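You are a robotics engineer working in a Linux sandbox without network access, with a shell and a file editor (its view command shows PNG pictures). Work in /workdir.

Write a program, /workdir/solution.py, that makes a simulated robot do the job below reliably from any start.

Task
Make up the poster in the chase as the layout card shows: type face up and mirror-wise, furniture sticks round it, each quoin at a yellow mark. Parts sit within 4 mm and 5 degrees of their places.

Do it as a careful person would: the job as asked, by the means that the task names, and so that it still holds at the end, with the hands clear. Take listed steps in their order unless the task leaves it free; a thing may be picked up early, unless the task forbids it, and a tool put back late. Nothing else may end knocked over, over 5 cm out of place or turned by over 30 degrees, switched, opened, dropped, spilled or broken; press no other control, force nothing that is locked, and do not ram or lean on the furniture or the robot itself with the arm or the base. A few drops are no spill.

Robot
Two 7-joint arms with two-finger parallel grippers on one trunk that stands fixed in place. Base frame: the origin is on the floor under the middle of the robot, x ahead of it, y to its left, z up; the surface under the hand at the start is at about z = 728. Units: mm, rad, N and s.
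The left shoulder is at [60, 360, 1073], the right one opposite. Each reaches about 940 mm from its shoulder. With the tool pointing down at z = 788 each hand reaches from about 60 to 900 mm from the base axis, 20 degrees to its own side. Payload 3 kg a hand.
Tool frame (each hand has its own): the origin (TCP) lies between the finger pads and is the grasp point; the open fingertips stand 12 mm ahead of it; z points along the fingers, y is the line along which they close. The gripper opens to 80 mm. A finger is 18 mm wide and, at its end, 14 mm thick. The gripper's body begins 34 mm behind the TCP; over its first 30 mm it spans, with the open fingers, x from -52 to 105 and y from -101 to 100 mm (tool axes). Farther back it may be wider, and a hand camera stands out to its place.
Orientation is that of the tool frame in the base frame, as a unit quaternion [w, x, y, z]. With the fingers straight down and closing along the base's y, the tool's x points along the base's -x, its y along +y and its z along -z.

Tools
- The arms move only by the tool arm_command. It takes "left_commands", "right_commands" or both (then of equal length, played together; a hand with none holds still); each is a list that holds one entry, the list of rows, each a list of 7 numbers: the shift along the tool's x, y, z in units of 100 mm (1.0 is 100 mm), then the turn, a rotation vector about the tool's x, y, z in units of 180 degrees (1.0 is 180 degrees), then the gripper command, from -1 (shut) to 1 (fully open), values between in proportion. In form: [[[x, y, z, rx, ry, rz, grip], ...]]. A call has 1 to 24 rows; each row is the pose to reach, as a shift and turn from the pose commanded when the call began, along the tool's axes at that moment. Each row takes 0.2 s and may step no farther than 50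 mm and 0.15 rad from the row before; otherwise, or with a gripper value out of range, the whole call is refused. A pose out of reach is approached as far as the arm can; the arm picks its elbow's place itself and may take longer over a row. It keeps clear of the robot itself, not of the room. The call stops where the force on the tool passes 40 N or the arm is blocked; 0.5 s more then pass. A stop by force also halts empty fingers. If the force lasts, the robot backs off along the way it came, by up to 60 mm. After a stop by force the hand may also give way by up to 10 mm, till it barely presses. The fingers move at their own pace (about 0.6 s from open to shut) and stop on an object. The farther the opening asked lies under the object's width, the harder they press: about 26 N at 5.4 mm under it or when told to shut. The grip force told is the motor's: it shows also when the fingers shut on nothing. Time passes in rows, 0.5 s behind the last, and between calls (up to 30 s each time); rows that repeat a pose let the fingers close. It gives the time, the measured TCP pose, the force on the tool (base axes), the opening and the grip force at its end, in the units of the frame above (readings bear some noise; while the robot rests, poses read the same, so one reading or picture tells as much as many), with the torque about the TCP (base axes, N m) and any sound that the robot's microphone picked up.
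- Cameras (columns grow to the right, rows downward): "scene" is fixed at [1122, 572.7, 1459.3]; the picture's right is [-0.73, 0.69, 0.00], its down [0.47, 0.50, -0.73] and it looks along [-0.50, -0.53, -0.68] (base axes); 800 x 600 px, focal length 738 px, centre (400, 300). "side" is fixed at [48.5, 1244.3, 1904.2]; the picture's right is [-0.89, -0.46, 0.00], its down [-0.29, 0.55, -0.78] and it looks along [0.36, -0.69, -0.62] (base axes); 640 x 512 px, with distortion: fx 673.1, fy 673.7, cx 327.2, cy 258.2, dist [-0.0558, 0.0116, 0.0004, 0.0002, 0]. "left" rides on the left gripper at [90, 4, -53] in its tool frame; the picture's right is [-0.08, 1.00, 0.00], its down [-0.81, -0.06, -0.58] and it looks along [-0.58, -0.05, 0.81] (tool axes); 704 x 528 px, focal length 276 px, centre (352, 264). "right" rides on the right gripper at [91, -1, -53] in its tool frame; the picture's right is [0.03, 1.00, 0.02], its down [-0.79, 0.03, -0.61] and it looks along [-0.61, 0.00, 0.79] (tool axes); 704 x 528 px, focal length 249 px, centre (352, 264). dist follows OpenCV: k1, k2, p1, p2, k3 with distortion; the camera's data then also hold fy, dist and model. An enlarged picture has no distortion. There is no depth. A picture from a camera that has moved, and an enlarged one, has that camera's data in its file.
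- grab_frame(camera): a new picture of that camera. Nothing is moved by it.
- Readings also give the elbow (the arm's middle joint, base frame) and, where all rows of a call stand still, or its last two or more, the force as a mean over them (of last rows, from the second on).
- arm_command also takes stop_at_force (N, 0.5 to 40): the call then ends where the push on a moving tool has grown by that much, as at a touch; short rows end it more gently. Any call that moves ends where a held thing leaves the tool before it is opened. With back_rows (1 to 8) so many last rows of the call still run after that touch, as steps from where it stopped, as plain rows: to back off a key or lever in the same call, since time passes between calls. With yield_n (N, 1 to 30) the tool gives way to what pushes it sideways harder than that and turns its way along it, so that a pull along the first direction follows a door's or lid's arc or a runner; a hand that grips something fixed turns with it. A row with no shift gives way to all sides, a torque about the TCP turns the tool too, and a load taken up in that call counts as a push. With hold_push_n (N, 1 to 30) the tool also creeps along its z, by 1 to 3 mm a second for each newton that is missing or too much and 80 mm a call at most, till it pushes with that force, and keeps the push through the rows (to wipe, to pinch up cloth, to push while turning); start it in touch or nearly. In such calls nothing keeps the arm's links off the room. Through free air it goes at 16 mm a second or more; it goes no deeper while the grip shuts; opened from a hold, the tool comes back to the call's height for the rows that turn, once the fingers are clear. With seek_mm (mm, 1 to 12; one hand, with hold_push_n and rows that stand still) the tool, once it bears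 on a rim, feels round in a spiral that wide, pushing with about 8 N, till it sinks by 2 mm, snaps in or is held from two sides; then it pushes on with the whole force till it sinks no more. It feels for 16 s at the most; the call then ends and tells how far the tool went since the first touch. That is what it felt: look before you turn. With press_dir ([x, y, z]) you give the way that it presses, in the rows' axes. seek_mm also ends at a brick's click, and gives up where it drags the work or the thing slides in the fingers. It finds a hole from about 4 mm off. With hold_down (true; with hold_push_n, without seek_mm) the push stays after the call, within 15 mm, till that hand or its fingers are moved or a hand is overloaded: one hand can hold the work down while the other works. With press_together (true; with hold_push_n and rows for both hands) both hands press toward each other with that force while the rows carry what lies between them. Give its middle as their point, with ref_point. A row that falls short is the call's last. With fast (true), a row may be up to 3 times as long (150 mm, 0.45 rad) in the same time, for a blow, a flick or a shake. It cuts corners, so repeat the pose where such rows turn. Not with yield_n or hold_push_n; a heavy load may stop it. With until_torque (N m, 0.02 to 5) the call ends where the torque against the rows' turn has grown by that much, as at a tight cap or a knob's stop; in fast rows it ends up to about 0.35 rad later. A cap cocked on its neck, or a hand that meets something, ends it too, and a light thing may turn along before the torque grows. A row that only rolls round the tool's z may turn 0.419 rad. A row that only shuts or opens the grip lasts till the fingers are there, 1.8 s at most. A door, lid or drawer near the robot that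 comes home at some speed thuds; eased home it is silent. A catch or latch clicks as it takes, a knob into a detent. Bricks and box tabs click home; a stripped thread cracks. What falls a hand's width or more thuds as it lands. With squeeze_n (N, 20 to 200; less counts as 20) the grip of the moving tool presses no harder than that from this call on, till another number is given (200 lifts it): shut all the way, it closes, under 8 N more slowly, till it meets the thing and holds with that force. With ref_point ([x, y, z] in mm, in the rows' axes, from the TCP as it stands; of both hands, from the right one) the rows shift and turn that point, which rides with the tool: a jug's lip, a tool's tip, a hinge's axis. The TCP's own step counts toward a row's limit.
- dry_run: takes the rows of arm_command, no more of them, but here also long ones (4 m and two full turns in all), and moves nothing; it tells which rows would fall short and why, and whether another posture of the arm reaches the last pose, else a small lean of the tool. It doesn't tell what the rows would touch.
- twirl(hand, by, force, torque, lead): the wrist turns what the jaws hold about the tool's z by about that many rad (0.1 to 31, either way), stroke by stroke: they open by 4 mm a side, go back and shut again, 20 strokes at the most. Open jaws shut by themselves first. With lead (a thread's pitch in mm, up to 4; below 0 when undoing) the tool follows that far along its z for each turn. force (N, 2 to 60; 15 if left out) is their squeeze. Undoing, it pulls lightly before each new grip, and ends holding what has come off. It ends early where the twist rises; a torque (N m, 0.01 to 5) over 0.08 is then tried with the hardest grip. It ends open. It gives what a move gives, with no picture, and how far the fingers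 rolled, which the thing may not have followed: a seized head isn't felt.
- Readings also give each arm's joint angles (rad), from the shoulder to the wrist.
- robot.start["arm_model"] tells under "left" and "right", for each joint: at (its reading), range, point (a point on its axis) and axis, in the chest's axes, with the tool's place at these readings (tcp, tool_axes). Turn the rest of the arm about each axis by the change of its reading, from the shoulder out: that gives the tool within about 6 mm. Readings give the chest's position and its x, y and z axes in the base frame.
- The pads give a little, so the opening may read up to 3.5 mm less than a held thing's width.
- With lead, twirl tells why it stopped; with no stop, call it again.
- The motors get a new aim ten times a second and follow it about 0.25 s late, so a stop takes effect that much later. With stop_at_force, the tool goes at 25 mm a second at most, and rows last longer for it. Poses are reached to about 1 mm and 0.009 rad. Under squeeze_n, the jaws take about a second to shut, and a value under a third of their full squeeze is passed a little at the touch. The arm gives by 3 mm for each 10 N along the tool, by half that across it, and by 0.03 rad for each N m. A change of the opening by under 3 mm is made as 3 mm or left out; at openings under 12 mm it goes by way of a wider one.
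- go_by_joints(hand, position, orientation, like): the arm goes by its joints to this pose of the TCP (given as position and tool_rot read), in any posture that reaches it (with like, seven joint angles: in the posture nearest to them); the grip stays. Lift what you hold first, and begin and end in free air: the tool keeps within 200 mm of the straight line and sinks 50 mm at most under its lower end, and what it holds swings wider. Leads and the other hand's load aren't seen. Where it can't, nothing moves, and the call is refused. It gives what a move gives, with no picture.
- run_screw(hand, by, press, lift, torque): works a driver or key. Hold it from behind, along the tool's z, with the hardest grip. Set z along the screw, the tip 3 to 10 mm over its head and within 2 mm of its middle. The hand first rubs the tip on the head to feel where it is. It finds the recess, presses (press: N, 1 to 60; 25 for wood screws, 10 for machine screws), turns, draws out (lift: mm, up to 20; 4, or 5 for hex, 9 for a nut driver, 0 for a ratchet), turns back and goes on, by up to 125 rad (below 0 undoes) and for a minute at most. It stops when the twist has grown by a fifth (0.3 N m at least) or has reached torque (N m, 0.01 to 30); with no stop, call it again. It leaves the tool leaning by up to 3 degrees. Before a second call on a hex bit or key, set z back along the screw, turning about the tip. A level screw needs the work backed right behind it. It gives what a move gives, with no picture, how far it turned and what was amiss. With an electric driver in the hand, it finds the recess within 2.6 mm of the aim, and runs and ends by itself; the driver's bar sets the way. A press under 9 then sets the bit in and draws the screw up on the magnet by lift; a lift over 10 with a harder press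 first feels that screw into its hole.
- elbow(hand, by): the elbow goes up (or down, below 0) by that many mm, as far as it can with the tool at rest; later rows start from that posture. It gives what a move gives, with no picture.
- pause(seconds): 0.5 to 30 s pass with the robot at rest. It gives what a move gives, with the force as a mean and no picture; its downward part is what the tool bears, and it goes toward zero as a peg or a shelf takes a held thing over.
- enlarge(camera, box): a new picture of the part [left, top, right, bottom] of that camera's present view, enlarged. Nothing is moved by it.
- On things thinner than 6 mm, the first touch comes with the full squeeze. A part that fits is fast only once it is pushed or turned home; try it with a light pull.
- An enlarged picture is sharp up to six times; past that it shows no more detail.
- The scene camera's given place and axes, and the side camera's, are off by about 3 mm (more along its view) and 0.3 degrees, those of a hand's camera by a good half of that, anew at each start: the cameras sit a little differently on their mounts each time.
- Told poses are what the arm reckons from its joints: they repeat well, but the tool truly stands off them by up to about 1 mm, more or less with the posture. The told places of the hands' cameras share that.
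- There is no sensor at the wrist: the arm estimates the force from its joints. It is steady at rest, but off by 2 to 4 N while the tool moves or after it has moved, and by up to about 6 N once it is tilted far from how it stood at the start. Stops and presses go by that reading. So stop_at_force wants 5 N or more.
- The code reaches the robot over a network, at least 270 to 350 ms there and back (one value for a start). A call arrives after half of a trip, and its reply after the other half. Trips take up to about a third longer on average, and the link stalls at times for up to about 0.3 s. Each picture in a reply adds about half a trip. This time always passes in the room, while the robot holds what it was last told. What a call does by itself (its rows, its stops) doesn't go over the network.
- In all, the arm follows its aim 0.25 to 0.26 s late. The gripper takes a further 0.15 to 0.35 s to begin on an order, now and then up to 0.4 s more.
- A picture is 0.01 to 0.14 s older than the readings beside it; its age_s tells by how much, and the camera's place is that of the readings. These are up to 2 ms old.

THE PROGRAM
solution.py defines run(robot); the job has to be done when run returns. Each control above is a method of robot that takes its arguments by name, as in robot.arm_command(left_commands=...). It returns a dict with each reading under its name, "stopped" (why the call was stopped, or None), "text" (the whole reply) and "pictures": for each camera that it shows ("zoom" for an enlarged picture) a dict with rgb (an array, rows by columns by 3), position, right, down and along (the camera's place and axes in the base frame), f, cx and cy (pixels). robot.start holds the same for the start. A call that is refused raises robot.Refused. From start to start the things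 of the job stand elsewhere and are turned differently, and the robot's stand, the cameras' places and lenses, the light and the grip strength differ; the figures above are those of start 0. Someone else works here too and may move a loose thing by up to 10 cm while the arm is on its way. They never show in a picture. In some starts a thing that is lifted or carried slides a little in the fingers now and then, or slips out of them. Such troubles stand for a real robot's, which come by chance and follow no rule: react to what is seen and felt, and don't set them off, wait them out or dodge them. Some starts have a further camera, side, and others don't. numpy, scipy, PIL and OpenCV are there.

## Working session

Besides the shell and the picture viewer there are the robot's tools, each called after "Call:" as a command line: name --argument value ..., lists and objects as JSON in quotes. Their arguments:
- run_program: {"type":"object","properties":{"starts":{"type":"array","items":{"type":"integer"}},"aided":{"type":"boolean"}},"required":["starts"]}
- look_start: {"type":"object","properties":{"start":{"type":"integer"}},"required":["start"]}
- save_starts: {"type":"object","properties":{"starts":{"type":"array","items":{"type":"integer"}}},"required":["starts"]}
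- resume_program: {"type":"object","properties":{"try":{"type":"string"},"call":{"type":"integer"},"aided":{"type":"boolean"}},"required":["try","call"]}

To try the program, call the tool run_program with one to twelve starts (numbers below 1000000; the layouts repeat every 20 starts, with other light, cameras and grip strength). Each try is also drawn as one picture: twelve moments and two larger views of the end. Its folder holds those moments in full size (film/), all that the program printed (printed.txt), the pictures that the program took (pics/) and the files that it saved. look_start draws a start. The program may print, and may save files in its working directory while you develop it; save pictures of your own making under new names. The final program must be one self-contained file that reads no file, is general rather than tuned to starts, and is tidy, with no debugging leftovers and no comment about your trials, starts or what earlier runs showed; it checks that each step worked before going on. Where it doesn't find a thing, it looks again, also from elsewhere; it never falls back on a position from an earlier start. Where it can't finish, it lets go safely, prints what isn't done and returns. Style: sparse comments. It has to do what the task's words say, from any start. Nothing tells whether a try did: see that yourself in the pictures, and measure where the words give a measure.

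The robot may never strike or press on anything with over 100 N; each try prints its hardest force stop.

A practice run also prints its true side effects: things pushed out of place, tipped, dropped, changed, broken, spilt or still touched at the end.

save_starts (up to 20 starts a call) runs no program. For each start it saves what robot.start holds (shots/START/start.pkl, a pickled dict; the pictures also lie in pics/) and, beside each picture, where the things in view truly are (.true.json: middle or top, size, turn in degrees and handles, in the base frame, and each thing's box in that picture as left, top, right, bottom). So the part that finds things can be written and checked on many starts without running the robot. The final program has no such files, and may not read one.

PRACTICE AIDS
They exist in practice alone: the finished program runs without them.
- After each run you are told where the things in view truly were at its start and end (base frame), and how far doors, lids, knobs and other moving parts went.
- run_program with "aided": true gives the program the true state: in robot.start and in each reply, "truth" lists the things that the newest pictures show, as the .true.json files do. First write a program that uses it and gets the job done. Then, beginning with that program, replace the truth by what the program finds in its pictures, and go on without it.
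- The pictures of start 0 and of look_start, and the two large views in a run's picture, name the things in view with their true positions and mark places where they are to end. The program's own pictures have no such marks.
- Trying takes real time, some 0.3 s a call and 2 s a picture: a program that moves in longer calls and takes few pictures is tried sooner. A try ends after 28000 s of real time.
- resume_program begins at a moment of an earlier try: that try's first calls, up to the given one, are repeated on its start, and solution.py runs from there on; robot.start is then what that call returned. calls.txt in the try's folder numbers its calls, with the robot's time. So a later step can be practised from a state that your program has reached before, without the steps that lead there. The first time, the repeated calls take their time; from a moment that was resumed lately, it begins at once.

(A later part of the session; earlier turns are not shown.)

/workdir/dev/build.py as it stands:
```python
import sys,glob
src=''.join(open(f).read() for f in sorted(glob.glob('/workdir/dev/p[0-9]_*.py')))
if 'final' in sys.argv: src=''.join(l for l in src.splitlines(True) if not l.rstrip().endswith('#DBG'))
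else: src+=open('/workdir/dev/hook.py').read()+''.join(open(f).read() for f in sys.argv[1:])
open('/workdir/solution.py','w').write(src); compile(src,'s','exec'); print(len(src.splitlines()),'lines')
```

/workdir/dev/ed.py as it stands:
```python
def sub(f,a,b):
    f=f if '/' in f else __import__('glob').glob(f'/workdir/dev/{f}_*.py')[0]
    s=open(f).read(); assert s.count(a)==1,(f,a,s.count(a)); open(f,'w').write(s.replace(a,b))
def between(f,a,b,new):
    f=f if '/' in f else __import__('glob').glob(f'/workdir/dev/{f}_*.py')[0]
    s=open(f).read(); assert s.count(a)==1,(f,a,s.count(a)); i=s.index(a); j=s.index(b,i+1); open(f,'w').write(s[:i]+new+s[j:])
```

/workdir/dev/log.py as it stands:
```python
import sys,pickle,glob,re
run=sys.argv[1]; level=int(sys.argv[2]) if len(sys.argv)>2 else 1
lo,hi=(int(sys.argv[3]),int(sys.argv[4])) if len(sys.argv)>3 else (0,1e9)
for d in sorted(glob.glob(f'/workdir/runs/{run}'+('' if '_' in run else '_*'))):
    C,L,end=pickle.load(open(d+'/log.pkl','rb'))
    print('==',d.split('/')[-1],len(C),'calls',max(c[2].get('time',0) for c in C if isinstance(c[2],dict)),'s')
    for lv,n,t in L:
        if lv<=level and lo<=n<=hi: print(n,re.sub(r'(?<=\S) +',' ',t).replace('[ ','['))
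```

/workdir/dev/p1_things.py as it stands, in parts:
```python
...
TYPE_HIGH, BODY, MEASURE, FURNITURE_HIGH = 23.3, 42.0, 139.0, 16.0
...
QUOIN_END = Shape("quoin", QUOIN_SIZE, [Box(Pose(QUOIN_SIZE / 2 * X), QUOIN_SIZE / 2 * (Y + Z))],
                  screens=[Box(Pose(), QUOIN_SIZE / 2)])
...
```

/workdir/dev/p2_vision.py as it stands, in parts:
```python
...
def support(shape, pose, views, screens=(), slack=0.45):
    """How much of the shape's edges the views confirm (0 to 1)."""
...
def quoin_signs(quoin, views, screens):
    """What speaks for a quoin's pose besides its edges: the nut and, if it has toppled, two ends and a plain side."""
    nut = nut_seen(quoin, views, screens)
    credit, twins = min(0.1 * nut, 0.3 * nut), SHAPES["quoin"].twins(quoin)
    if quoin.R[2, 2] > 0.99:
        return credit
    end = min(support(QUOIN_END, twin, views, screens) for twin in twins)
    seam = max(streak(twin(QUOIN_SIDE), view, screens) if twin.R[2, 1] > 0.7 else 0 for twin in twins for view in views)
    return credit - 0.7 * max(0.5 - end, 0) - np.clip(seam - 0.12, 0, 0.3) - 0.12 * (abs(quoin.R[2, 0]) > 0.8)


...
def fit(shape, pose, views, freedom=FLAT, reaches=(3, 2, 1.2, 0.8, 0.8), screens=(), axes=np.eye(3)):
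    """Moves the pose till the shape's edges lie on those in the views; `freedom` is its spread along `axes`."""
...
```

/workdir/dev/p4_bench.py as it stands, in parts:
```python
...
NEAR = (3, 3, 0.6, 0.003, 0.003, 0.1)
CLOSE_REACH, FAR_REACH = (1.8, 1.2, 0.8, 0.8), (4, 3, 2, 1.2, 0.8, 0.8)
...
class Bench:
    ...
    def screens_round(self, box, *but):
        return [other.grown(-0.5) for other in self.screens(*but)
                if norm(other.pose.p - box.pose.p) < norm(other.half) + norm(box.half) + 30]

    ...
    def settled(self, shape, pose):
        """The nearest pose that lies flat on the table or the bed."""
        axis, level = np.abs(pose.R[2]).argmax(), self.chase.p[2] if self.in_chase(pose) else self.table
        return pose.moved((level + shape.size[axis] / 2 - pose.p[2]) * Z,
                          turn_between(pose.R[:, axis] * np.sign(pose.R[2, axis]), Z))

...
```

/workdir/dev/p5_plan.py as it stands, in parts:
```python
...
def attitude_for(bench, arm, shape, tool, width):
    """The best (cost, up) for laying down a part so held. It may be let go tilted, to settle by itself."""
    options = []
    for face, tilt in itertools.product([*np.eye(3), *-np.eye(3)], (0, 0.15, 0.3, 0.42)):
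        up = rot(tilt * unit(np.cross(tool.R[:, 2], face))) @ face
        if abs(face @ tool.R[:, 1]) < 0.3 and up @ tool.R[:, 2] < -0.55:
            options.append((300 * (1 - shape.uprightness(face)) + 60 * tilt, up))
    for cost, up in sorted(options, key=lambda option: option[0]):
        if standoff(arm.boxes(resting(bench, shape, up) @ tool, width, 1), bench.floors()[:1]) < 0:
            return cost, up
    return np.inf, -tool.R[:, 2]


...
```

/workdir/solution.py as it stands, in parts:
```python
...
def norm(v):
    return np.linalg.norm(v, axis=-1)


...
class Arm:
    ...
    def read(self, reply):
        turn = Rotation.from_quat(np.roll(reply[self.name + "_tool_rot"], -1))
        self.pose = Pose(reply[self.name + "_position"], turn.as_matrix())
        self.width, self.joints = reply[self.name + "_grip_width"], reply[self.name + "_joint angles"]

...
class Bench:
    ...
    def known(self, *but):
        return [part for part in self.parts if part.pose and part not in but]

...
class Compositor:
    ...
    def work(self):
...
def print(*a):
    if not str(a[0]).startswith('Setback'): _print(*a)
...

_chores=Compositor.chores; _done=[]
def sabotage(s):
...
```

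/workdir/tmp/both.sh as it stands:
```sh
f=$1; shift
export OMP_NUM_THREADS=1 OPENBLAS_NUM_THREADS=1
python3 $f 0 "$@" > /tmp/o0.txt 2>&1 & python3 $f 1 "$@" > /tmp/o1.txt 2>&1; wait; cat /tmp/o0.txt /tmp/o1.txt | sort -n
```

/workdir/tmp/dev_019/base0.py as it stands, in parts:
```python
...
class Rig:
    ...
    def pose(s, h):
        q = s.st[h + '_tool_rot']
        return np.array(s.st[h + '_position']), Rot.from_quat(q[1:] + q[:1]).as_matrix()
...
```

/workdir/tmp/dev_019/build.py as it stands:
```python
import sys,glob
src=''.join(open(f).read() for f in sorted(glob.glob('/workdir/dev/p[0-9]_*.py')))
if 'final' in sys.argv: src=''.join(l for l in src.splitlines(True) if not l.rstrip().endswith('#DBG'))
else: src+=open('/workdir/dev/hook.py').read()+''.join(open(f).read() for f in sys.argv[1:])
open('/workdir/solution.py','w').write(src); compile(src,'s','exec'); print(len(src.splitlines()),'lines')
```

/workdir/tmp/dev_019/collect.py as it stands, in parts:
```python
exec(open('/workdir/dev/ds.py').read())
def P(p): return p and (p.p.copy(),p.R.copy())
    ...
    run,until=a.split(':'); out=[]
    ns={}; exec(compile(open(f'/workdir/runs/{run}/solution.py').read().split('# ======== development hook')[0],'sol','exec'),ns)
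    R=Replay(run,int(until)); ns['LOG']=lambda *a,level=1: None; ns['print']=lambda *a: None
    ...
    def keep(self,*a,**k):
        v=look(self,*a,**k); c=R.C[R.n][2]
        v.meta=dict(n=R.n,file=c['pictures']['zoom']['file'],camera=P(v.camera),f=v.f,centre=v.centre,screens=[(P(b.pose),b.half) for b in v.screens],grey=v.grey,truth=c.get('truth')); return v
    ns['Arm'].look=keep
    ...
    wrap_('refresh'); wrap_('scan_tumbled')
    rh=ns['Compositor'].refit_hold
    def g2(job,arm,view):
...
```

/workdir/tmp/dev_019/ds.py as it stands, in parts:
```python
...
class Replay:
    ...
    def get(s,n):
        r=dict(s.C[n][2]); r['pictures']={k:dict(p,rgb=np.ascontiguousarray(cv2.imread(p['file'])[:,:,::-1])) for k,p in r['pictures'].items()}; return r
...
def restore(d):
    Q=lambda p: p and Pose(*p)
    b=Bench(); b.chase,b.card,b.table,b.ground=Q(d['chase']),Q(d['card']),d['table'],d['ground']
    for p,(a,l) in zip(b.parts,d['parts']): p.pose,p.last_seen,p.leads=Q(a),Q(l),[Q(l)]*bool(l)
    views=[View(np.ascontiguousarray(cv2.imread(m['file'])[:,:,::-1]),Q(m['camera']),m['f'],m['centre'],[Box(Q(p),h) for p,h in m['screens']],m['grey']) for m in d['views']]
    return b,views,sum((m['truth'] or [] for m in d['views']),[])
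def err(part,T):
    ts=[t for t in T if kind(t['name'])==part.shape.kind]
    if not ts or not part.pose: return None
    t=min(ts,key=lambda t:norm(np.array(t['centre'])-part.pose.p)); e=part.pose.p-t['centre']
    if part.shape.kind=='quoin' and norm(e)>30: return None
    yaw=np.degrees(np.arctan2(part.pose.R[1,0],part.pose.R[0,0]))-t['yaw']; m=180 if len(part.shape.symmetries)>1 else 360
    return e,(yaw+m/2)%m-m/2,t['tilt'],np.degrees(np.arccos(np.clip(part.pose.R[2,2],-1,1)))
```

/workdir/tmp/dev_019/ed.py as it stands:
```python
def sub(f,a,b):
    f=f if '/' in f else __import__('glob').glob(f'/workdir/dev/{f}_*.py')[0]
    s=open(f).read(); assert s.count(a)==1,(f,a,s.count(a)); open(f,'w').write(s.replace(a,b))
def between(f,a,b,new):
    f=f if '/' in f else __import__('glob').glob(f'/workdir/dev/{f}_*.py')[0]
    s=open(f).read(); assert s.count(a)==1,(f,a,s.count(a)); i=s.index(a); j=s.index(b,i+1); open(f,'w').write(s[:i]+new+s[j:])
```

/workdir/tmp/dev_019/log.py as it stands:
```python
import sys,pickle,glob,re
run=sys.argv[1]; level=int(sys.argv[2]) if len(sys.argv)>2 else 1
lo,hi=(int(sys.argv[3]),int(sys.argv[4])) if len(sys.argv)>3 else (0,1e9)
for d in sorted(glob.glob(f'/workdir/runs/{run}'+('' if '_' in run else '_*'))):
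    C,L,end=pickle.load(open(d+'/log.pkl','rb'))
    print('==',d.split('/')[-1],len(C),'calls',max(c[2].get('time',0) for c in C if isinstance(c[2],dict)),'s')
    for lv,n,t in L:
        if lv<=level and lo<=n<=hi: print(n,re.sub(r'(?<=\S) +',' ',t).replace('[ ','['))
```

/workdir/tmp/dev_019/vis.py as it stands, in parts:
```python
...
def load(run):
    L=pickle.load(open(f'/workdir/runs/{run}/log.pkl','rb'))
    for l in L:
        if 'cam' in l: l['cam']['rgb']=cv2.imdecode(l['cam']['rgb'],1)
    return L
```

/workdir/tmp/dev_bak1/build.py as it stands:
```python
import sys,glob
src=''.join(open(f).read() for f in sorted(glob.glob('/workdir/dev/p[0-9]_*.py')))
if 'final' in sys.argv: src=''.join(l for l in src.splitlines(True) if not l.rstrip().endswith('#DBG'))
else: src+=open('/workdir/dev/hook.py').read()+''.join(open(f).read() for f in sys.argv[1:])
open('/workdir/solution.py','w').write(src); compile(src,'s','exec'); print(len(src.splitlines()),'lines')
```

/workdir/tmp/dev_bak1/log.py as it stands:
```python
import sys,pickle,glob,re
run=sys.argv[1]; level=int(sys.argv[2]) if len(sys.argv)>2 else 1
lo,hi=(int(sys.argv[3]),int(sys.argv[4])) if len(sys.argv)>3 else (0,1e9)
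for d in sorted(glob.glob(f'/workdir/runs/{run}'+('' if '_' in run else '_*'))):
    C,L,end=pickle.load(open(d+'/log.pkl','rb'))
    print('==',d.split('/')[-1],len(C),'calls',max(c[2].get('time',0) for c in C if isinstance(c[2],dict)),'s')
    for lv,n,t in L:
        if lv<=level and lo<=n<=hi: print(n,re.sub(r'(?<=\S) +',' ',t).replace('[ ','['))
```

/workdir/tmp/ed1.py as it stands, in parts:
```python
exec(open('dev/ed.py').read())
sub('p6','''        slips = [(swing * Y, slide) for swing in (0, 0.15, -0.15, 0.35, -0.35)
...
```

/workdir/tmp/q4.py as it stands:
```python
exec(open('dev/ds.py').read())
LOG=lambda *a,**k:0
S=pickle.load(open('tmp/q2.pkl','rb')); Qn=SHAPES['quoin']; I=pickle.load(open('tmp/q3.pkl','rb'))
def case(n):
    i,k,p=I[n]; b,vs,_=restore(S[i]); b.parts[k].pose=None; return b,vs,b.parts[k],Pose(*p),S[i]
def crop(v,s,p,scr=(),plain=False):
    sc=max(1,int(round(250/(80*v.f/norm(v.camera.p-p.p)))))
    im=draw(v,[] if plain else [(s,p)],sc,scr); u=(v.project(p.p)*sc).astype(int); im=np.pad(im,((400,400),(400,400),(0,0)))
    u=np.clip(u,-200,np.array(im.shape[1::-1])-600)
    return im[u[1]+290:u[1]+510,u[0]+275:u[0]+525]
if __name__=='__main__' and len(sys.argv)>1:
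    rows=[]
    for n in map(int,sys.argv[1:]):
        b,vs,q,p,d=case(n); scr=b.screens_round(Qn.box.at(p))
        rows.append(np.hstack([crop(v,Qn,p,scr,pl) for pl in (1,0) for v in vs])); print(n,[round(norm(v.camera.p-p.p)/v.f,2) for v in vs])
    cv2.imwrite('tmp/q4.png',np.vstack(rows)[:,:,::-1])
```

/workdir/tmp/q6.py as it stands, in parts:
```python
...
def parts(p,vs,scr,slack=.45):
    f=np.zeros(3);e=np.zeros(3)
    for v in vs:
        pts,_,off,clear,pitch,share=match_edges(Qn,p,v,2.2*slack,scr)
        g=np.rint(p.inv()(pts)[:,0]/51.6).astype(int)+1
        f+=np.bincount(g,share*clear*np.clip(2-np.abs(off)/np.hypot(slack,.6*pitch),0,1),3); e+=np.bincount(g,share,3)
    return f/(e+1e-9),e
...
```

Call:
run_program --starts '[2215,113,26610,106,102,110]' --aided true

```text
start 2215: the program ran to its end; ended at 1200 s after 554 calls; force stops 0; side effects: none; picture: runs/036_start2215/film.png
truly, at the start (base frame, mm): wide furniture stick middle [811.0, -91.0, 733.0], turned 123.0 degrees; wide furniture stick middle [558.0, -122.0, 733.0], turned 88.0 degrees; poster letter t middle [464.0, 310.0, 736.0], turned -162.0 degrees; poster letter n middle [643.0, 335.0, 736.0], turned 173.0 degrees; poster letter i middle [563.0, 309.0, 736.0], turned -84.0 degrees; poster letter r middle [506.0, 392.0, 736.0], turned 90.0 degrees; poster letter p middle [704.0, 508.0, 736.0], turned 152.0 degrees; star ornament middle [462.0, 476.0, 736.0], turned -101.0 degrees; poster letter e middle [404.0, 303.0, 736.0], turned -167.0 degrees; poster letter l middle [444.0, 173.0, 736.0], turned -178.0 degrees; poster letter a middle [400.0, 474.0, 736.0], turned 68.0 degrees; poster letter s middle [533.0, -246.0, 736.0], turned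 -54.0 degrees; thick brass rule middle [472.0, -100.0, 736.0], turned 74.0 degrees; narrow furniture stick middle [715.0, -130.0, 733.0], turned 96.0 degrees; narrow furniture stick middle [624.0, -129.0, 733.0], turned 110.0 degrees; poster quoin middle [416.0, 39.0, 733.0], turned 119.0 degrees
truly, at the end (base frame, mm): wide furniture stick middle [677.0, 144.0, 739.0], turned 103.0 degrees; wide furniture stick middle [601.0, 209.0, 739.0], turned -167.0 degrees; poster letter t middle [634.0, 191.0, 742.0], turned -77.0 degrees; poster letter n middle [641.0, 161.0, 742.0], turned -77.0 degrees; poster letter i middle [646.0, 137.0, 742.0], turned 103.0 degrees; poster letter r middle [651.0, 114.0, 742.0], turned -77.0 degrees; poster letter p middle [658.0, 84.0, 742.0], turned -77.0 degrees; star ornament middle [587.0, 183.0, 742.0], turned -77.0 degrees; poster letter e middle [592.0, 158.0, 742.0], turned -77.0 degrees; poster letter l middle [598.0, 132.0, 742.0], turned -77.0 degrees; poster letter a middle [604.0, 103.0, 742.0], turned -77.0 degrees; poster letter s middle [611.0, 73.0, 742.0], turned -77.0 degrees; thick brass rule middle [623.0, 132.0, 742.0], turned 103.0 degrees; narrow furniture stick middle [635.0, 57.0, 739.0], turned 13.0 degrees; narrow furniture stick middle [572.0, 121.0, 739.0], turned -77.0 degrees; poster quoin middle [557.0, 117.0, 739.0], turned 103.0 degrees
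The forme is made up.

start 113: the program ran to its end; ended at 1085 s after 489 calls; force stops 0; side effects: none; picture: runs/036_start113/film.png
truly, at the start (base frame, mm): wide furniture stick middle [733.0, -202.0, 737.0], turned -84.0 degrees; wide furniture stick middle [553.0, -229.0, 737.0], turned -95.0 degrees; poster letter t middle [797.0, 164.0, 740.0], turned -46.0 degrees; poster letter n middle [708.0, 430.0, 740.0], turned -83.0 degrees; poster letter i middle [812.0, 253.0, 740.0], turned 1.0 degrees; poster letter r middle [509.0, -333.0, 740.0], turned 83.0 degrees; poster letter p middle [669.0, 319.0, 740.0], turned 136.0 degrees; star ornament middle [504.0, 298.0, 740.0], turned -61.0 degrees; poster letter e middle [603.0, 204.0, 740.0], turned 78.0 degrees; poster letter l middle [576.0, 339.0, 740.0], turned 101.0 degrees; poster letter a middle [725.0, 276.0, 740.0], turned 150.0 degrees; poster letter s middle [509.0, 116.0, 740.0], turned 105.0 degrees; thick brass rule middle [474.0, -176.0, 740.0], turned -75.0 degrees; narrow furniture stick middle [686.0, -253.0, 737.0], turned -92.0 degrees; narrow furniture stick middle [610.0, -189.0, 737.0], turned -97.0 degrees; poster quoin middle [474.0, -29.0, 737.0], turned -101.0 degrees
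truly, at the end (base frame, mm): wide furniture stick middle [740.0, 65.0, 743.0], turned -74.0 degrees; wide furniture stick middle [660.0, 125.0, 743.0], turned 16.0 degrees; poster letter t middle [694.0, 109.0, 746.0], turned -74.0 degrees; poster letter n middle [703.0, 79.0, 746.0], turned -74.0 degrees; poster letter i middle [709.0, 56.0, 746.0], turned 106.0 degrees; poster letter r middle [716.0, 33.0, 746.0], turned -74.0 degrees; poster letter p middle [725.0, 4.0, 746.0], turned -74.0 degrees; star ornament middle [647.0, 98.0, 746.0], turned -74.0 degrees; poster letter e middle [654.0, 73.0, 746.0], turned -74.0 degrees; poster letter l middle [662.0, 48.0, 746.0], turned -74.0 degrees; poster letter a middle [670.0, 20.0, 746.0], turned -74.0 degrees; poster letter s middle [679.0, -10.0, 746.0], turned -74.0 degrees; thick brass rule middle [686.0, 49.0, 746.0], turned 106.0 degrees; narrow furniture stick middle [703.0, -26.0, 743.0], turned -163.0 degrees; narrow furniture stick middle [637.0, 35.0, 743.0], turned -74.0 degrees; poster quoin middle [623.0, 31.0, 743.0], turned -74.0 degrees
The forme is made up.

start 26610: the program ran to its end; ended at 1684 s after 717 calls; force stops 0; side effects: none; picture: runs/036_start26610/film.png
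truly, at the start (base frame, mm): wide furniture stick middle [734.0, -128.0, 732.0], turned -83.0 degrees; wide furniture stick middle [650.0, -173.0, 732.0], turned -113.0 degrees; poster letter t middle [554.0, -355.0, 736.0], turned 154.0 degrees; poster letter n middle [460.0, 255.0, 736.0], turned -116.0 degrees; poster letter i middle [717.0, 269.0, 736.0], turned 51.0 degrees; poster letter r middle [562.0, 319.0, 736.0], turned 61.0 degrees; poster letter p middle [589.0, 428.0, 736.0], turned -9.0 degrees; star ornament middle [552.0, 247.0, 736.0], turned 68.0 degrees; poster letter e middle [457.0, 315.0, 736.0], turned 2.0 degrees; poster letter l middle [648.0, 202.0, 736.0], turned 65.0 degrees; poster letter a middle [466.0, 459.0, 736.0], turned -11.0 degrees; poster letter s middle [444.0, 25.0, 736.0], turned -13.0 degrees; thick brass rule middle [595.0, -188.0, 736.0], turned -94.0 degrees; narrow furniture stick middle [542.0, -232.0, 732.0], turned -90.0 degrees; narrow furniture stick middle [425.0, -199.0, 732.0], turned -92.0 degrees; poster quoin middle [417.0, -66.0, 733.0], turned -157.0 degrees
truly, at the end (base frame, mm): wide furniture stick middle [654.0, 43.0, 738.0], turned 87.0 degrees; wide furniture stick middle [598.0, 126.0, 738.0], turned 177.0 degrees; poster letter t middle [626.0, 100.0, 742.0], turned -93.0 degrees; poster letter n middle [624.0, 69.0, 742.0], turned -93.0 degrees; poster letter i middle [623.0, 44.0, 742.0], turned -93.0 degrees; poster letter r middle [621.0, 21.0, 742.0], turned -93.0 degrees; poster letter p middle [620.0, -10.0, 742.0], turned -93.0 degrees; star ornament middle [578.0, 105.0, 742.0], turned -93.0 degrees; poster letter e middle [577.0, 79.0, 742.0], turned -93.0 degrees; poster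 letter l middle [575.0, 53.0, 742.0], turned -93.0 degrees; poster letter a middle [573.0, 24.0, 742.0], turned -93.0 degrees; poster letter s middle [572.0, -7.0, 742.0], turned -93.0 degrees; thick brass rule middle [599.0, 46.0, 742.0], turned -93.0 degrees; narrow furniture stick middle [589.0, -29.0, 738.0], turned 177.0 degrees; narrow furniture stick middle [547.0, 49.0, 738.0], turned -93.0 degrees; poster quoin middle [532.0, 50.0, 739.0], turned 87.0 degrees
The forme is made up.

start 106: the program ran to its end; ended at 2013 s after 803 calls; force stops 0; side effects: none; picture: runs/036_start106/film.png
truly, at the start (base frame, mm): wide furniture stick middle [701.0, -196.0, 728.0], turned -80.0 degrees; wide furniture stick middle [591.0, -245.0, 728.0], turned -88.0 degrees; poster letter t middle [559.0, 223.0, 732.0], turned -60.0 degrees; poster letter n middle [541.0, 423.0, 732.0], turned 96.0 degrees; poster letter i middle [776.0, 260.0, 732.0], turned -94.0 degrees; poster letter r middle [850.0, 292.0, 732.0], turned -162.0 degrees; poster letter p middle [680.0, 324.0, 732.0], turned 87.0 degrees; star ornament middle [635.0, 427.0, 732.0], turned -146.0 degrees; poster letter e middle [630.0, 203.0, 732.0], turned 0.0 degrees; poster letter l middle [432.0, 197.0, 732.0], turned -13.0 degrees; poster letter a middle [690.0, 229.0, 732.0], turned -132.0 degrees; poster letter s middle [406.0, -218.0, 732.0], turned -34.0 degrees; thick brass rule middle [496.0, -179.0, 732.0], turned 92.0 degrees; narrow furniture stick middle [551.0, -193.0, 728.0], turned -98.0 degrees; narrow furniture stick middle [633.0, -168.0, 728.0], turned 101.0 degrees; poster quoin middle [387.0, -49.0, 729.0], turned -136.0 degrees
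truly, at the end (base frame, mm): 
Not done: foot quoin

start 102: the program ran to its end; ended at 1301 s after 535 calls; force stops 0; side effects: none; picture: runs/036_start102/film.png
truly, at the start (base frame, mm): wide furniture stick middle [520.0, -302.0, 740.0], turned -94.0 degrees; wide furniture stick middle [605.0, -319.0, 740.0], turned -131.0 degrees; poster letter t middle [775.0, -133.0, 743.0], turned -63.0 degrees; poster letter n middle [481.0, 4.0, 743.0], turned 47.0 degrees; poster letter i middle [474.0, 108.0, 743.0], turned -71.0 degrees; poster letter r middle [704.0, 173.0, 743.0], turned 106.0 degrees; poster letter p middle [598.0, 271.0, 743.0], turned 172.0 degrees; star ornament middle [680.0, 61.0, 743.0], turned 160.0 degrees; poster letter e middle [595.0, 58.0, 743.0], turned -108.0 degrees; poster letter l middle [786.0, -59.0, 743.0], turned -43.0 degrees; poster letter a middle [556.0, 122.0, 743.0], turned 96.0 degrees; poster letter s middle [694.0, 235.0, 743.0], turned -94.0 degrees; thick brass rule middle [695.0, -321.0, 743.0], turned 88.0 degrees; narrow furniture stick middle [802.0, -283.0, 740.0], turned -128.0 degrees; narrow furniture stick middle [606.0, -461.0, 740.0], turned -1.0 degrees; poster quoin middle [488.0, -103.0, 740.0], turned 99.0 degrees
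truly, at the end (base frame, mm): wide furniture stick middle [630.0, -13.0, 746.0], turned 2.0 degrees; wide furniture stick middle [693.0, -90.0, 746.0], turned -88.0 degrees; poster letter t middle [659.0, -37.0, 749.0], turned -88.0 degrees; poster letter n middle [660.0, -68.0, 749.0], turned -88.0 degrees; poster letter i middle [661.0, -92.0, 749.0], turned -88.0 degrees; poster letter r middle [662.0, -116.0, 749.0], turned -88.0 degrees; poster letter p middle [663.0, -146.0, 749.0], turned -88.0 degrees; star ornament middle [611.0, -36.0, 749.0], turned -88.0 degrees; poster letter e middle [612.0, -61.0, 749.0], turned -88.0 degrees; poster letter l middle [613.0, -88.0, 749.0], turned -88.0 degrees; poster letter a middle [614.0, -117.0, 749.0], turned -88.0 degrees; poster letter s middle [615.0, -148.0, 749.0], turned -88.0 degrees; thick brass rule middle [637.0, -92.0, 749.0], turned 92.0 degrees; narrow furniture stick middle [635.0, -169.0, 746.0], turned -178.0 degrees; narrow furniture stick middle [586.0, -95.0, 746.0], turned -88.0 degrees; poster quoin middle [635.0, -184.0, 746.0], turned -178.0 degrees
The forme is made up.

start 110: the program ran to its end; ended at 1452 s after 647 calls; force stops 0; side effects: none; picture: runs/036_start110/film.png
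truly, at the start (base frame, mm): wide furniture stick middle [734.0, -128.0, 741.0], turned -83.0 degrees; wide furniture stick middle [650.0, -174.0, 741.0], turned -113.0 degrees; poster letter t middle [554.0, -355.0, 744.0], turned 154.0 degrees; poster letter n middle [460.0, 254.0, 744.0], turned -116.0 degrees; poster letter i middle [717.0, 268.0, 744.0], turned 51.0 degrees; poster letter r middle [563.0, 319.0, 744.0], turned 61.0 degrees; poster letter p middle [589.0, 428.0, 744.0], turned -9.0 degrees; star ornament middle [552.0, 247.0, 744.0], turned 68.0 degrees; poster letter e middle [457.0, 315.0, 744.0], turned 2.0 degrees; poster letter l middle [649.0, 202.0, 744.0], turned 65.0 degrees; poster letter a middle [466.0, 459.0, 744.0], turned -11.0 degrees; poster letter s middle [444.0, 25.0, 744.0], turned -13.0 degrees; thick brass rule middle [595.0, -188.0, 744.0], turned -94.0 degrees; narrow furniture stick middle [542.0, -232.0, 741.0], turned -90.0 degrees; narrow furniture stick middle [425.0, -199.0, 741.0], turned -92.0 degrees; poster quoin middle [417.0, -66.0, 741.0], turned -157.0 degrees
truly, at the end (base frame, mm): wide furniture stick middle [654.0, 43.0, 747.0], turned 87.0 degrees; wide furniture stick middle [600.0, 126.0, 747.0], turned 177.0 degrees; poster letter t middle [626.0, 99.0, 750.0], turned -93.0 degrees; poster letter n middle [624.0, 69.0, 750.0], turned -93.0 degrees; poster letter i middle [623.0, 44.0, 750.0], turned 87.0 degrees; poster letter r middle [621.0, 21.0, 750.0], turned -93.0 degrees; poster letter p middle [620.0, -10.0, 750.0], turned -93.0 degrees; star ornament middle [578.0, 105.0, 750.0], turned -93.0 degrees; poster letter e middle [577.0, 79.0, 750.0], turned -93.0 degrees; poster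 letter l middle [575.0, 53.0, 750.0], turned -93.0 degrees; poster letter a middle [573.0, 23.0, 750.0], turned -93.0 degrees; poster letter s middle [572.0, -8.0, 750.0], turned -93.0 degrees; thick brass rule middle [599.0, 46.0, 750.0], turned -93.0 degrees; narrow furniture stick middle [589.0, -30.0, 747.0], turned 177.0 degrees; narrow furniture stick middle [547.0, 49.0, 747.0], turned -93.0 degrees; poster quoin middle [533.0, 49.0, 747.0], turned 86.0 degrees
The forme is made up.
```

```bash
cd /workdir && for r in 2215 113 26610 102 110; do echo == $r; python3 dev/log.py 036_start$r 1 | cut -c1-105 | sed -n '/SABOTAGE /p;/SABOTAGED/,$p' | grep "SABOTAGE \|SETBACK\|slide\|BUG" | sed 's/array//g;s/np.str_//g' | head -12; done; echo == 106; python3 dev/log.py 036_start106 2 | cut -c1-115 | sed -n '/SABOTAGE /p;/SABOTAGED/,$p' | grep -v "refresh [^q]\|chase\|tumbled\|entry\|inspect\|CHORE hunt" | sed 's/array//g' | head -70
```

```text
== 2215
362 SABOTAGE [('bottom'), ('side')]
483    slide narrow [2.14 0.47 0. ] press 0 short 0.0 [-0.08 0.34 0. ]
== 113
338 SABOTAGE [('side'), ('dropside')]
== 26610
337 SABOTAGE [('side'), ('bottom')]
461 SETBACK the quoin has moved
478 SETBACK the quoin has moved
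== 102
349 SABOTAGE [('drop'), ('side')]
== 110
420 SABOTAGE [('side'), ('bottom')]
574    slide narrow [1.99 2.48 0. ] press 3.2 short 1.2 [0. -0. 0.]
609 SETBACK stopped in row 3 (left hand): the held thing left the tool; the commanded pose is now the 
== 106
346 SABOTAGE [np.str_('dropside'), np.str_('bottom')]
427 SABOTAGED
433    found 1 ('0.96', ([525.32, 3.34, 23.71]), ([0.01, -0.75, 0.67]))
439    found 1 ('0.75', ([568.35, -49.9 , 13.99]), ([-0., -0., -1.]))
439 CHORE rearrange ['quoin'] 1
442    refresh quoin [0.5 0.5] 0.62 [-1.18 -0.5 -0.05]
442 SETBACK the quoin has moved
449    refresh quoin [0.28 0.29] -0.19 None
449    refresh quoin [0.41 0.4 ] 0.36 None
455    found 1 ('0.92', ([525.21, 3.41, 23.82]), ([-0.01, 0.75, 0.66]))
461    found 1 ('0.76', ([568.22, -49.95, 14.04]), ([-0., -0., -1.]))
461 CHORE rearrange ['quoin'] 2
467    gripped -0.7000000000000028 [-0.09 0.3 -0.21]
468 CHORE lay_aside ['left'] 1
468    aside quoin [0. 0. 1.] [420. 0. 728.44]
470    hold 0.87 50 [-0.15 -0.15 -0.44] [0.03 -7.07 -0.13]
477 CHORE fill ['foot quoin'] 1
478    play left None [-1.6 0.4 -1.4] [-0. -0. 0.]
480    refresh quoin [-0.06 0.09] 0.20 None
480 SETBACK the quoin has moved
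487    found 1 ('0.71', ([617.22, 15.18, 17.33]), ([-0., -0., 1.]))
493    found 1 ('0.80', ([568.37, -49.94, 14.14]), ([0., 0., -1.]))
499 CHORE fill ['foot quoin'] 2
501    refresh quoin [-0.12 0.34] 0.29 None
501 SETBACK the quoin has moved
507    found 1 ('0.78', ([568.32, -49.92, 14.1 ]), ([0., 0., -1.]))
513 CHORE nudge ['foot stick', 'narrow'] 1
517    slide narrow [1.48 -0.1 0. ] press 0 short 0.0 [-0.02 -0.35 0. ]
521    refresh quoin [0.47 0.49] 0.52 None
527    found 1 ('0.74', ([569.06, -50.03, 14.14]), ([-0., -0., -1.]))
533 CHORE nudge ['foot stick', 'narrow'] 2
537    slide narrow [1.36 -0.1 -0. ] press 0 short 0.3 [0.02 0.35 -0. ]
548 CHORE fill ['foot quoin'] 3
551    refresh quoin [0.28 0.53] 0.44 None
551 SETBACK the quoin has moved
557    found 1 ('0.79', ([568.57, -50.03, 14.14]), ([0., 0., -1.]))
563 CHORE fill ['foot quoin'] 4
565    refresh quoin [-0.01 0.16] 0.27 None
565 SETBACK the quoin has moved
571    found 1 ('0.77', ([568.53, -50.04, 14.19]), ([-0., -0., -1.]))
577 CHORE fill ['foot quoin'] 5
579    refresh quoin [0.13 0.63] 0.47 [0.35 2.23 0.46]
579 SETBACK no room for the fingers at the quoin
585    found 1 ('0.88', ([617.41, 14.74, 17.48]), ([0., 0., 1.]))
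591 CHORE fill ['foot quoin'] 6
597    gripped -0.7000000000000028 [-0.58 -0.1 0.18]
598 CHORE lay_aside ['right'] 1
598    aside quoin [0. 0. -1.] [560. -160. 728.44]
600    hold 0.89 50 [-2.24 0.01 1.23] [-0.22 -0.18 0.29]
607 CHORE fill ['foot quoin'] 7
610    refresh quoin [0.47 0.58] 0.51 [-0.94 1.12 0.17]
614    gripped -0.40000000000000036 [-0.19 -0.03 -0.2 ]
615 CHORE lay_aside ['right'] 1
615    aside quoin [0.96 0. -0.3 ] [500. -160. 747.54]
617    hold 0.87 43 [-0.57 -0.15 0.65] [-0.07 7.08 -0.52]
624    refresh quoin [-0.32 -0.32] -0.08 None
631    found 1 ('0.77', ([522.22, -173.6 , 9.37]), ([0., 0., -1.]))
631 CHORE fill ['foot quoin'] 8
634    refresh quoin [0.36 0.48] 0.41 None
634 SETBACK the quoin has moved
642    found 1 ('0.79', ([522.07, -173.33, 9.22]), ([-0., 0., -1.]))
648 CHORE fill ['foot quoin'] 9
651    refresh quoin [0.37 0.51] 0.49 None
651 SETBACK the quoin has moved
659    found 1 ('0.74', ([522.16, -173.53, 9.37]), ([-0., -0., -1.]))
665 CHORE fill ['foot quoin'] 10
668    refresh quoin [0.5 0.54] 0.52 None
668 SETBACK the quoin has moved
676    found 1 ('0.77', ([522.18, -173.55, 9.4 ]), ([0., -0., -1.]))
682 CHORE fill ['foot quoin'] 11
```

```bash
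cd /workdir && cat dev/collect.py | head -40; cat > tmp/q13.py <<'E'
# collects the quoin refreshes of sabotaged runs
exec(open('dev/ds.py').read())
cv2.setNumThreads(1)
for run in sys.argv[2:][int(sys.argv[1])::2]:
    src=open(f'runs/{run}/solution.py').read(); main=src.split('# ======== development hook')[0]; extra=src[src.index('_chores=Compositor.chores'):]
    ns={'LOG':lambda *a,**k:0}; exec(main+extra,ns); R=Replay(run); out=[]; P=lambda p:p and (p.p.copy(),p.R.copy())
    look=ns['Arm'].look
    def keep(self,*a): v=look(self,*a); v.n=R.n; return v
    ns['Arm'].look=keep; rf=ns['Bench'].refresh
    def refresh(b,views,centre,radius,doubted=None):
        if any(p.shape.kind=='quoin' and p.pose.R[2,2]<.9 and norm(p.pose.p-centre)<radius+26 for p in b.known()):
            out.append(dict(what='refresh',run=run,n=R.n,chase=P(b.chase),card=P(b.card),table=b.table,ground=b.ground,parts=[(P(p.pose),None) for p in b.parts],centre=centre,radius=radius,doubted=doubted and b.parts.index(doubted),
              views=[dict(file=R.C[v.n][2]['pictures']['zoom']['file'],truth=R.C[v.n][2].get('truth'),camera=P(v.camera),f=v.f,centre=v.centre,screens=[(P(x.pose),x.half) for x in v.screens],grey=v.grey) for v in views]))
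        return rf(b,views,centre,radius,doubted)
    ns['Bench'].refresh=refresh; ns['print']=lambda *a:0
    try: ns['Compositor'](R).work()
    except Done as e: print(e)
    pickle.dump(out,open(f'tmp/qs_{run}.pkl','wb')); print(run,len(out),R.n)
E
time bash tmp/both.sh tmp/q13.py 036_start106 036_start26610
```

```text
exec(open('/workdir/dev/ds.py').read())
def P(p): return p and (p.p.copy(),p.R.copy())
for a in sys.argv[1:]:
    run,until=a.split(':'); out=[]
    ns={}; exec(compile(open(f'/workdir/runs/{run}/solution.py').read().split('# ======== development hook')[0],'sol','exec'),ns)
    R=Replay(run,int(until)); ns['LOG']=lambda *a,level=1: None; ns['print']=lambda *a: None
    look=ns['Arm'].look
    def keep(self,*a,**k):
        v=look(self,*a,**k); c=R.C[R.n][2]
        v.meta=dict(n=R.n,file=c['pictures']['zoom']['file'],camera=P(v.camera),f=v.f,centre=v.centre,screens=[(P(b.pose),b.half) for b in v.screens],grey=v.grey,truth=c.get('truth')); return v
    ns['Arm'].look=keep
    def wrap_(name):
        f=getattr(ns['Bench'],name)
        def g(b,*a):
            d=dict(what=name,run=run,n=R.n,chase=P(b.chase),card=P(b.card),table=b.table,ground=b.ground,parts=[(P(p.pose),P((p.leads or [None])[0])) for p in b.parts])
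            if name=='refresh': d.update(views=[v.meta for v in a[0]],centre=a[1],radius=a[2])
            else: d.update(views=[v.meta for v in a[2]],part=b.parts.index(a[0]))
            out.append(d); return f(b,*a)
        setattr(ns['Bench'],name,g)
    wrap_('refresh'); wrap_('scan_tumbled')
    rh=ns['Compositor'].refit_hold
    def g2(job,arm,view):
        b=job.bench
        out.append(dict(what='hold',run=run,n=R.n,chase=P(b.chase),card=P(b.card),table=b.table,ground=b.ground,parts=[(P(p.pose),P((p.leads or [None])[0])) for p in b.parts],views=[view.meta],kind=arm.load.shape.kind,tool=P(arm.pose),hold=P(arm.hold)))
        return rh(job,arm,view)
    ns['Compositor'].refit_hold=g2
    try: ns['Compositor'](R).work()
    except Done as e: print(run,e,len(out))
    pickle.dump(out,open(f'/workdir/tmp/set_{run}.pkl','wb'))
036_start106 54 802
036_start26610 33 716
real	7m13.390s
user	11m18.445s
sys	0m1.900s
```

```bash
cd /workdir && cat > tmp/q14.py <<'E'
__name__='x'; exec(open('tmp/q4.py').read())
D=pickle.load(open('tmp/qs_036_start106.pkl','rb')); ims=[];pl=[]
for d in D:
    if d['n'] not in (480,551,565,634,651,668): continue
    b,vs,T=restore(d); q=min([p for p in b.known() if p.shape is Qn],key=lambda p:norm(p.pose.p-d['centre'])); p=b.settled(Qn,q.pose); scr=b.screens_round(q.box,q); v=vs[0]
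    p2=fit(Qn,p,vs,NEAR,FAR_REACH,scr)
    print(d['n'],(v.camera.p-p.p)@p.R,'%.2f %.2f %.2f'%(support(Qn,p,vs,scr),support(Qn,p2,vs,scr),quoin_signs(p2,vs,scr)),p2.p-p.p,err(q,T) and err(q,T)[0])
    pl.append(crop(v,Qn,p,scr,1)); ims.append(crop(v,Qn,p2,scr))
cv2.imwrite('tmp/q4.png',np.vstack([np.hstack(pl),np.hstack(ims)])[:,:,::-1])
E
python3 tmp/q14.py
```

```text
480 [ -0.22 101.15 -73.37] 0.18 0.47 -0.29 [-0.7   2.14  0.3 ] [ 0.42 -1.01 -0.93]
551 [  0.44 100.27 -73.76] 0.25 0.75 -0.20 [0.25 2.09 0.42] [-0.53 -0.93  0.02]
565 [  -0.93 -100.11  -73.56] 0.22 0.52 -0.28 [0.88 1.77 0.28] [-0.43 -0.96 -0.1 ]
634 [105.    -0.78 -65.6 ] 0.42 0.81 -0.33 [-1.37  1.65  0.06] [-0.69 -0.47  0.51]
651 [104.85  -0.27 -66.  ] 0.36 0.81 -0.30 [-0.77  1.6  -0.02] [-1.05 -0.4   0.93]
668 [104.73  -0.2  -66.1 ] 0.48 0.80 -0.26 [-0.98  1.43 -0.09] [-0.87 -0.4   1.07]
```

View /workdir/tmp/q4.png

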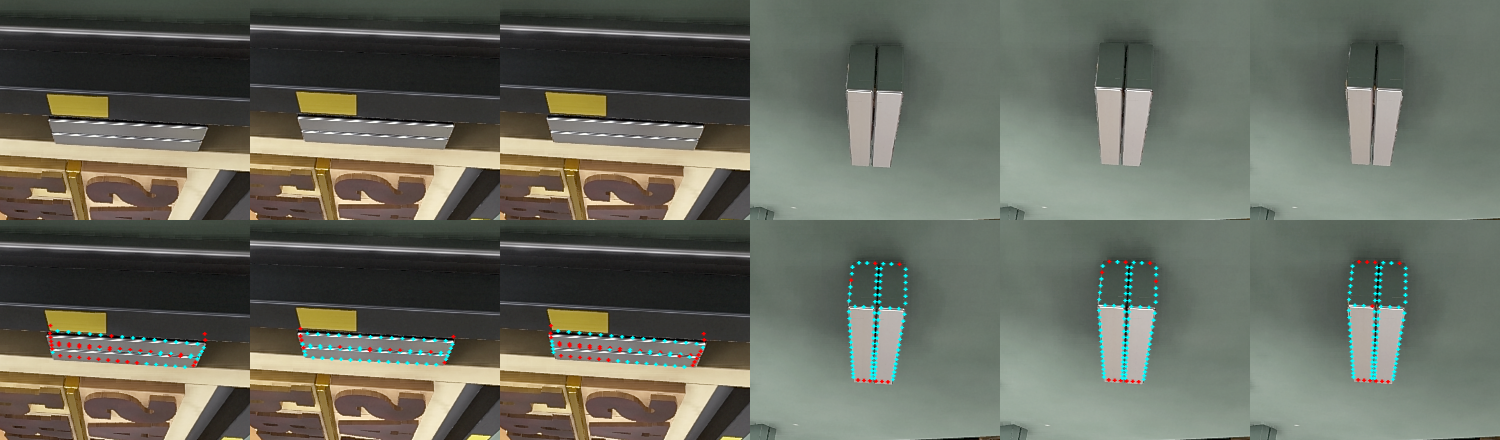

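```bash
cd /workdir && python3 - <<'E'
exec(open('dev/ed.py').read())
sub('p2','''    end = min(support(QUOIN_END, twin, views, screens) for twin in twins)
''','''    end = min(support(QUOIN_END, twin, views, screens, slack=0.8) for twin in twins) if len(views) > 1 else 1
''')
sub('p5','''        if abs(face @ tool.R[:, 1]) < 0.3 and up @ tool.R[:, 2] < -0.55:''','''        if abs(face @ tool.R[:, 1]) < 0.3 and up @ tool.R[:, 2] < -0.55 and np.abs(face) @ shape.size <= BODY:''')
E
cat > tmp/q15.py <<'E'
__name__='x'; exec(open('tmp/q4.py').read())
for f in sorted(glob.glob('tmp/qs_*.pkl')):
  o=[]
  for d in pickle.load(open(f,'rb')):
    b,vs,T=restore(d); qs={p:p.pose for p in b.known() if p.shape is Qn and p.pose.R[2,2]<.9}
    b.refresh(vs,d['centre'],d['radius'],d['doubted'] and b.parts[d['doubted']])
    for q,p in qs.items():
        if q.pose is not p: o.append('%d/%d:%s'%(d['n'],len(vs),'LOST' if not q.pose else '%.2f'%q.belief+'T'*int(np.trace(q.pose.R@p.R.T)<2.9)))
  print(' '.join(o))
E
python3 tmp/q15.py; bash tmp/both.sh tmp/q5.py 3 41 61 63 85 79 | tr -s ' '
```

```text
376/1:0.91 378/1:0.88 392/1:0.94 400/3:0.87 402/1:0.91 413/1:0.88 427/1:0.86 433/3:0.97 439/3:0.92 439/3:0.82 442/1:0.80T 442/1:0.85 449/3:LOST 455/3:0.93 461/3:0.92 461/3:0.82 463/1:0.91 463/1:0.88 480/1:LOST 493/3:0.87 499/3:0.90 501/1:0.59 507/3:0.85 513/3:0.89 521/1:0.58 527/3:0.80 533/3:0.88 541/1:0.87 548/3:0.91 551/1:0.72 557/3:0.86 563/3:0.90 565/1:0.58 571/3:0.83 577/3:0.89 579/1:0.74 585/3:0.88 591/3:0.90 593/1:0.94 607/1:0.89 610/1:0.83 624/1:LOST 631/3:0.84 634/1:0.81 642/3:0.85 651/1:0.81 659/3:0.84 668/1:0.80 676/3:0.85 685/1:0.81 693/3:0.85 702/1:0.85 716/1:LOST 723/3:0.80 726/1:0.84 740/1:LOST 747/3:0.87 776/1:0.84
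357/1:0.89 374/1:0.91 376/1:0.84 390/1:0.90 394/1:0.86 413/1:0.85 415/1:0.84 429/1:0.85 435/3:0.83 441/3:0.90 441/3:0.88 444/1:0.92 458/1:0.92 461/1:0.61T 469/3:LOST 475/3:0.81 478/1:0.61T 486/3:0.66T 488/1:0.80 508/3:0.89 524/1:0.88 538/1:LOST 545/3:0.84 548/1:0.76 562/1:0.91 567/1:0.87 581/1:LOST 588/3:1.00 618/3:0.97 618/3:0.71 621/1:0.87 635/1:0.92 639/1:0.80 653/1:0.77 656/1:0.90
3 table [0 1 0] true 0.85 top 0.85 err 0.2 ok | phantom 0.35 [183. 26. 8.] [ 0. -0. -1.]
41 table [ 0 -1 0] true 0.99 top 0.99 err 0.7 ok | phantom 0.46 [183. 25. 8.] [-0. -0. 1.]
61 table [ 0 -1 0] true 0.95 top 0.95 err 0.2 ok | phantom 0.52 [93. 72. 59.] [-0.7 -0.6 -0.2]
63 chase [0 1 0] true 0.90 top 0.90 err 0.2 ok | phantom 0.26 [184. 26. 7.] [-0. -1. 0.]
79 table [0 1 0] true 0.98 top 0.98 err 0.5 ok | phantom 0.21 [183. 25. 10.] [ 0. -1. -0.]
85 chase [0 1 0] true 0.89 top 0.89 err 0.3 flip | phantom 0.45 [56. 8. 8.] [ 0. -0. -1.]
```

```bash
cd /workdir && ls dev && wc -l dev/p*.py && python3 dev/build.py final && wc solution.py && awk 'length>120' solution.py | head && grep -n "DBG\|LOG" solution.py | head
```

```text
base0.py
base1.py
build.py
collect.py
ds.py
ed.py
hook.py
log.py
p0_geometry.py
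p1_things.py
p2_vision.py
p3_arm.py
p4_bench.py
p5_plan.py
p6_job.py
vis.py
x_quoins.py
x_quoins2.py
  122 dev/p0_geometry.py
  190 dev/p1_things.py
  291 dev/p2_vision.py
  167 dev/p3_arm.py
  220 dev/p4_bench.py
  291 dev/p5_plan.py
  507 dev/p6_job.py
 1788 total
1764 lines
 1764 11533 92168 solution.py
```

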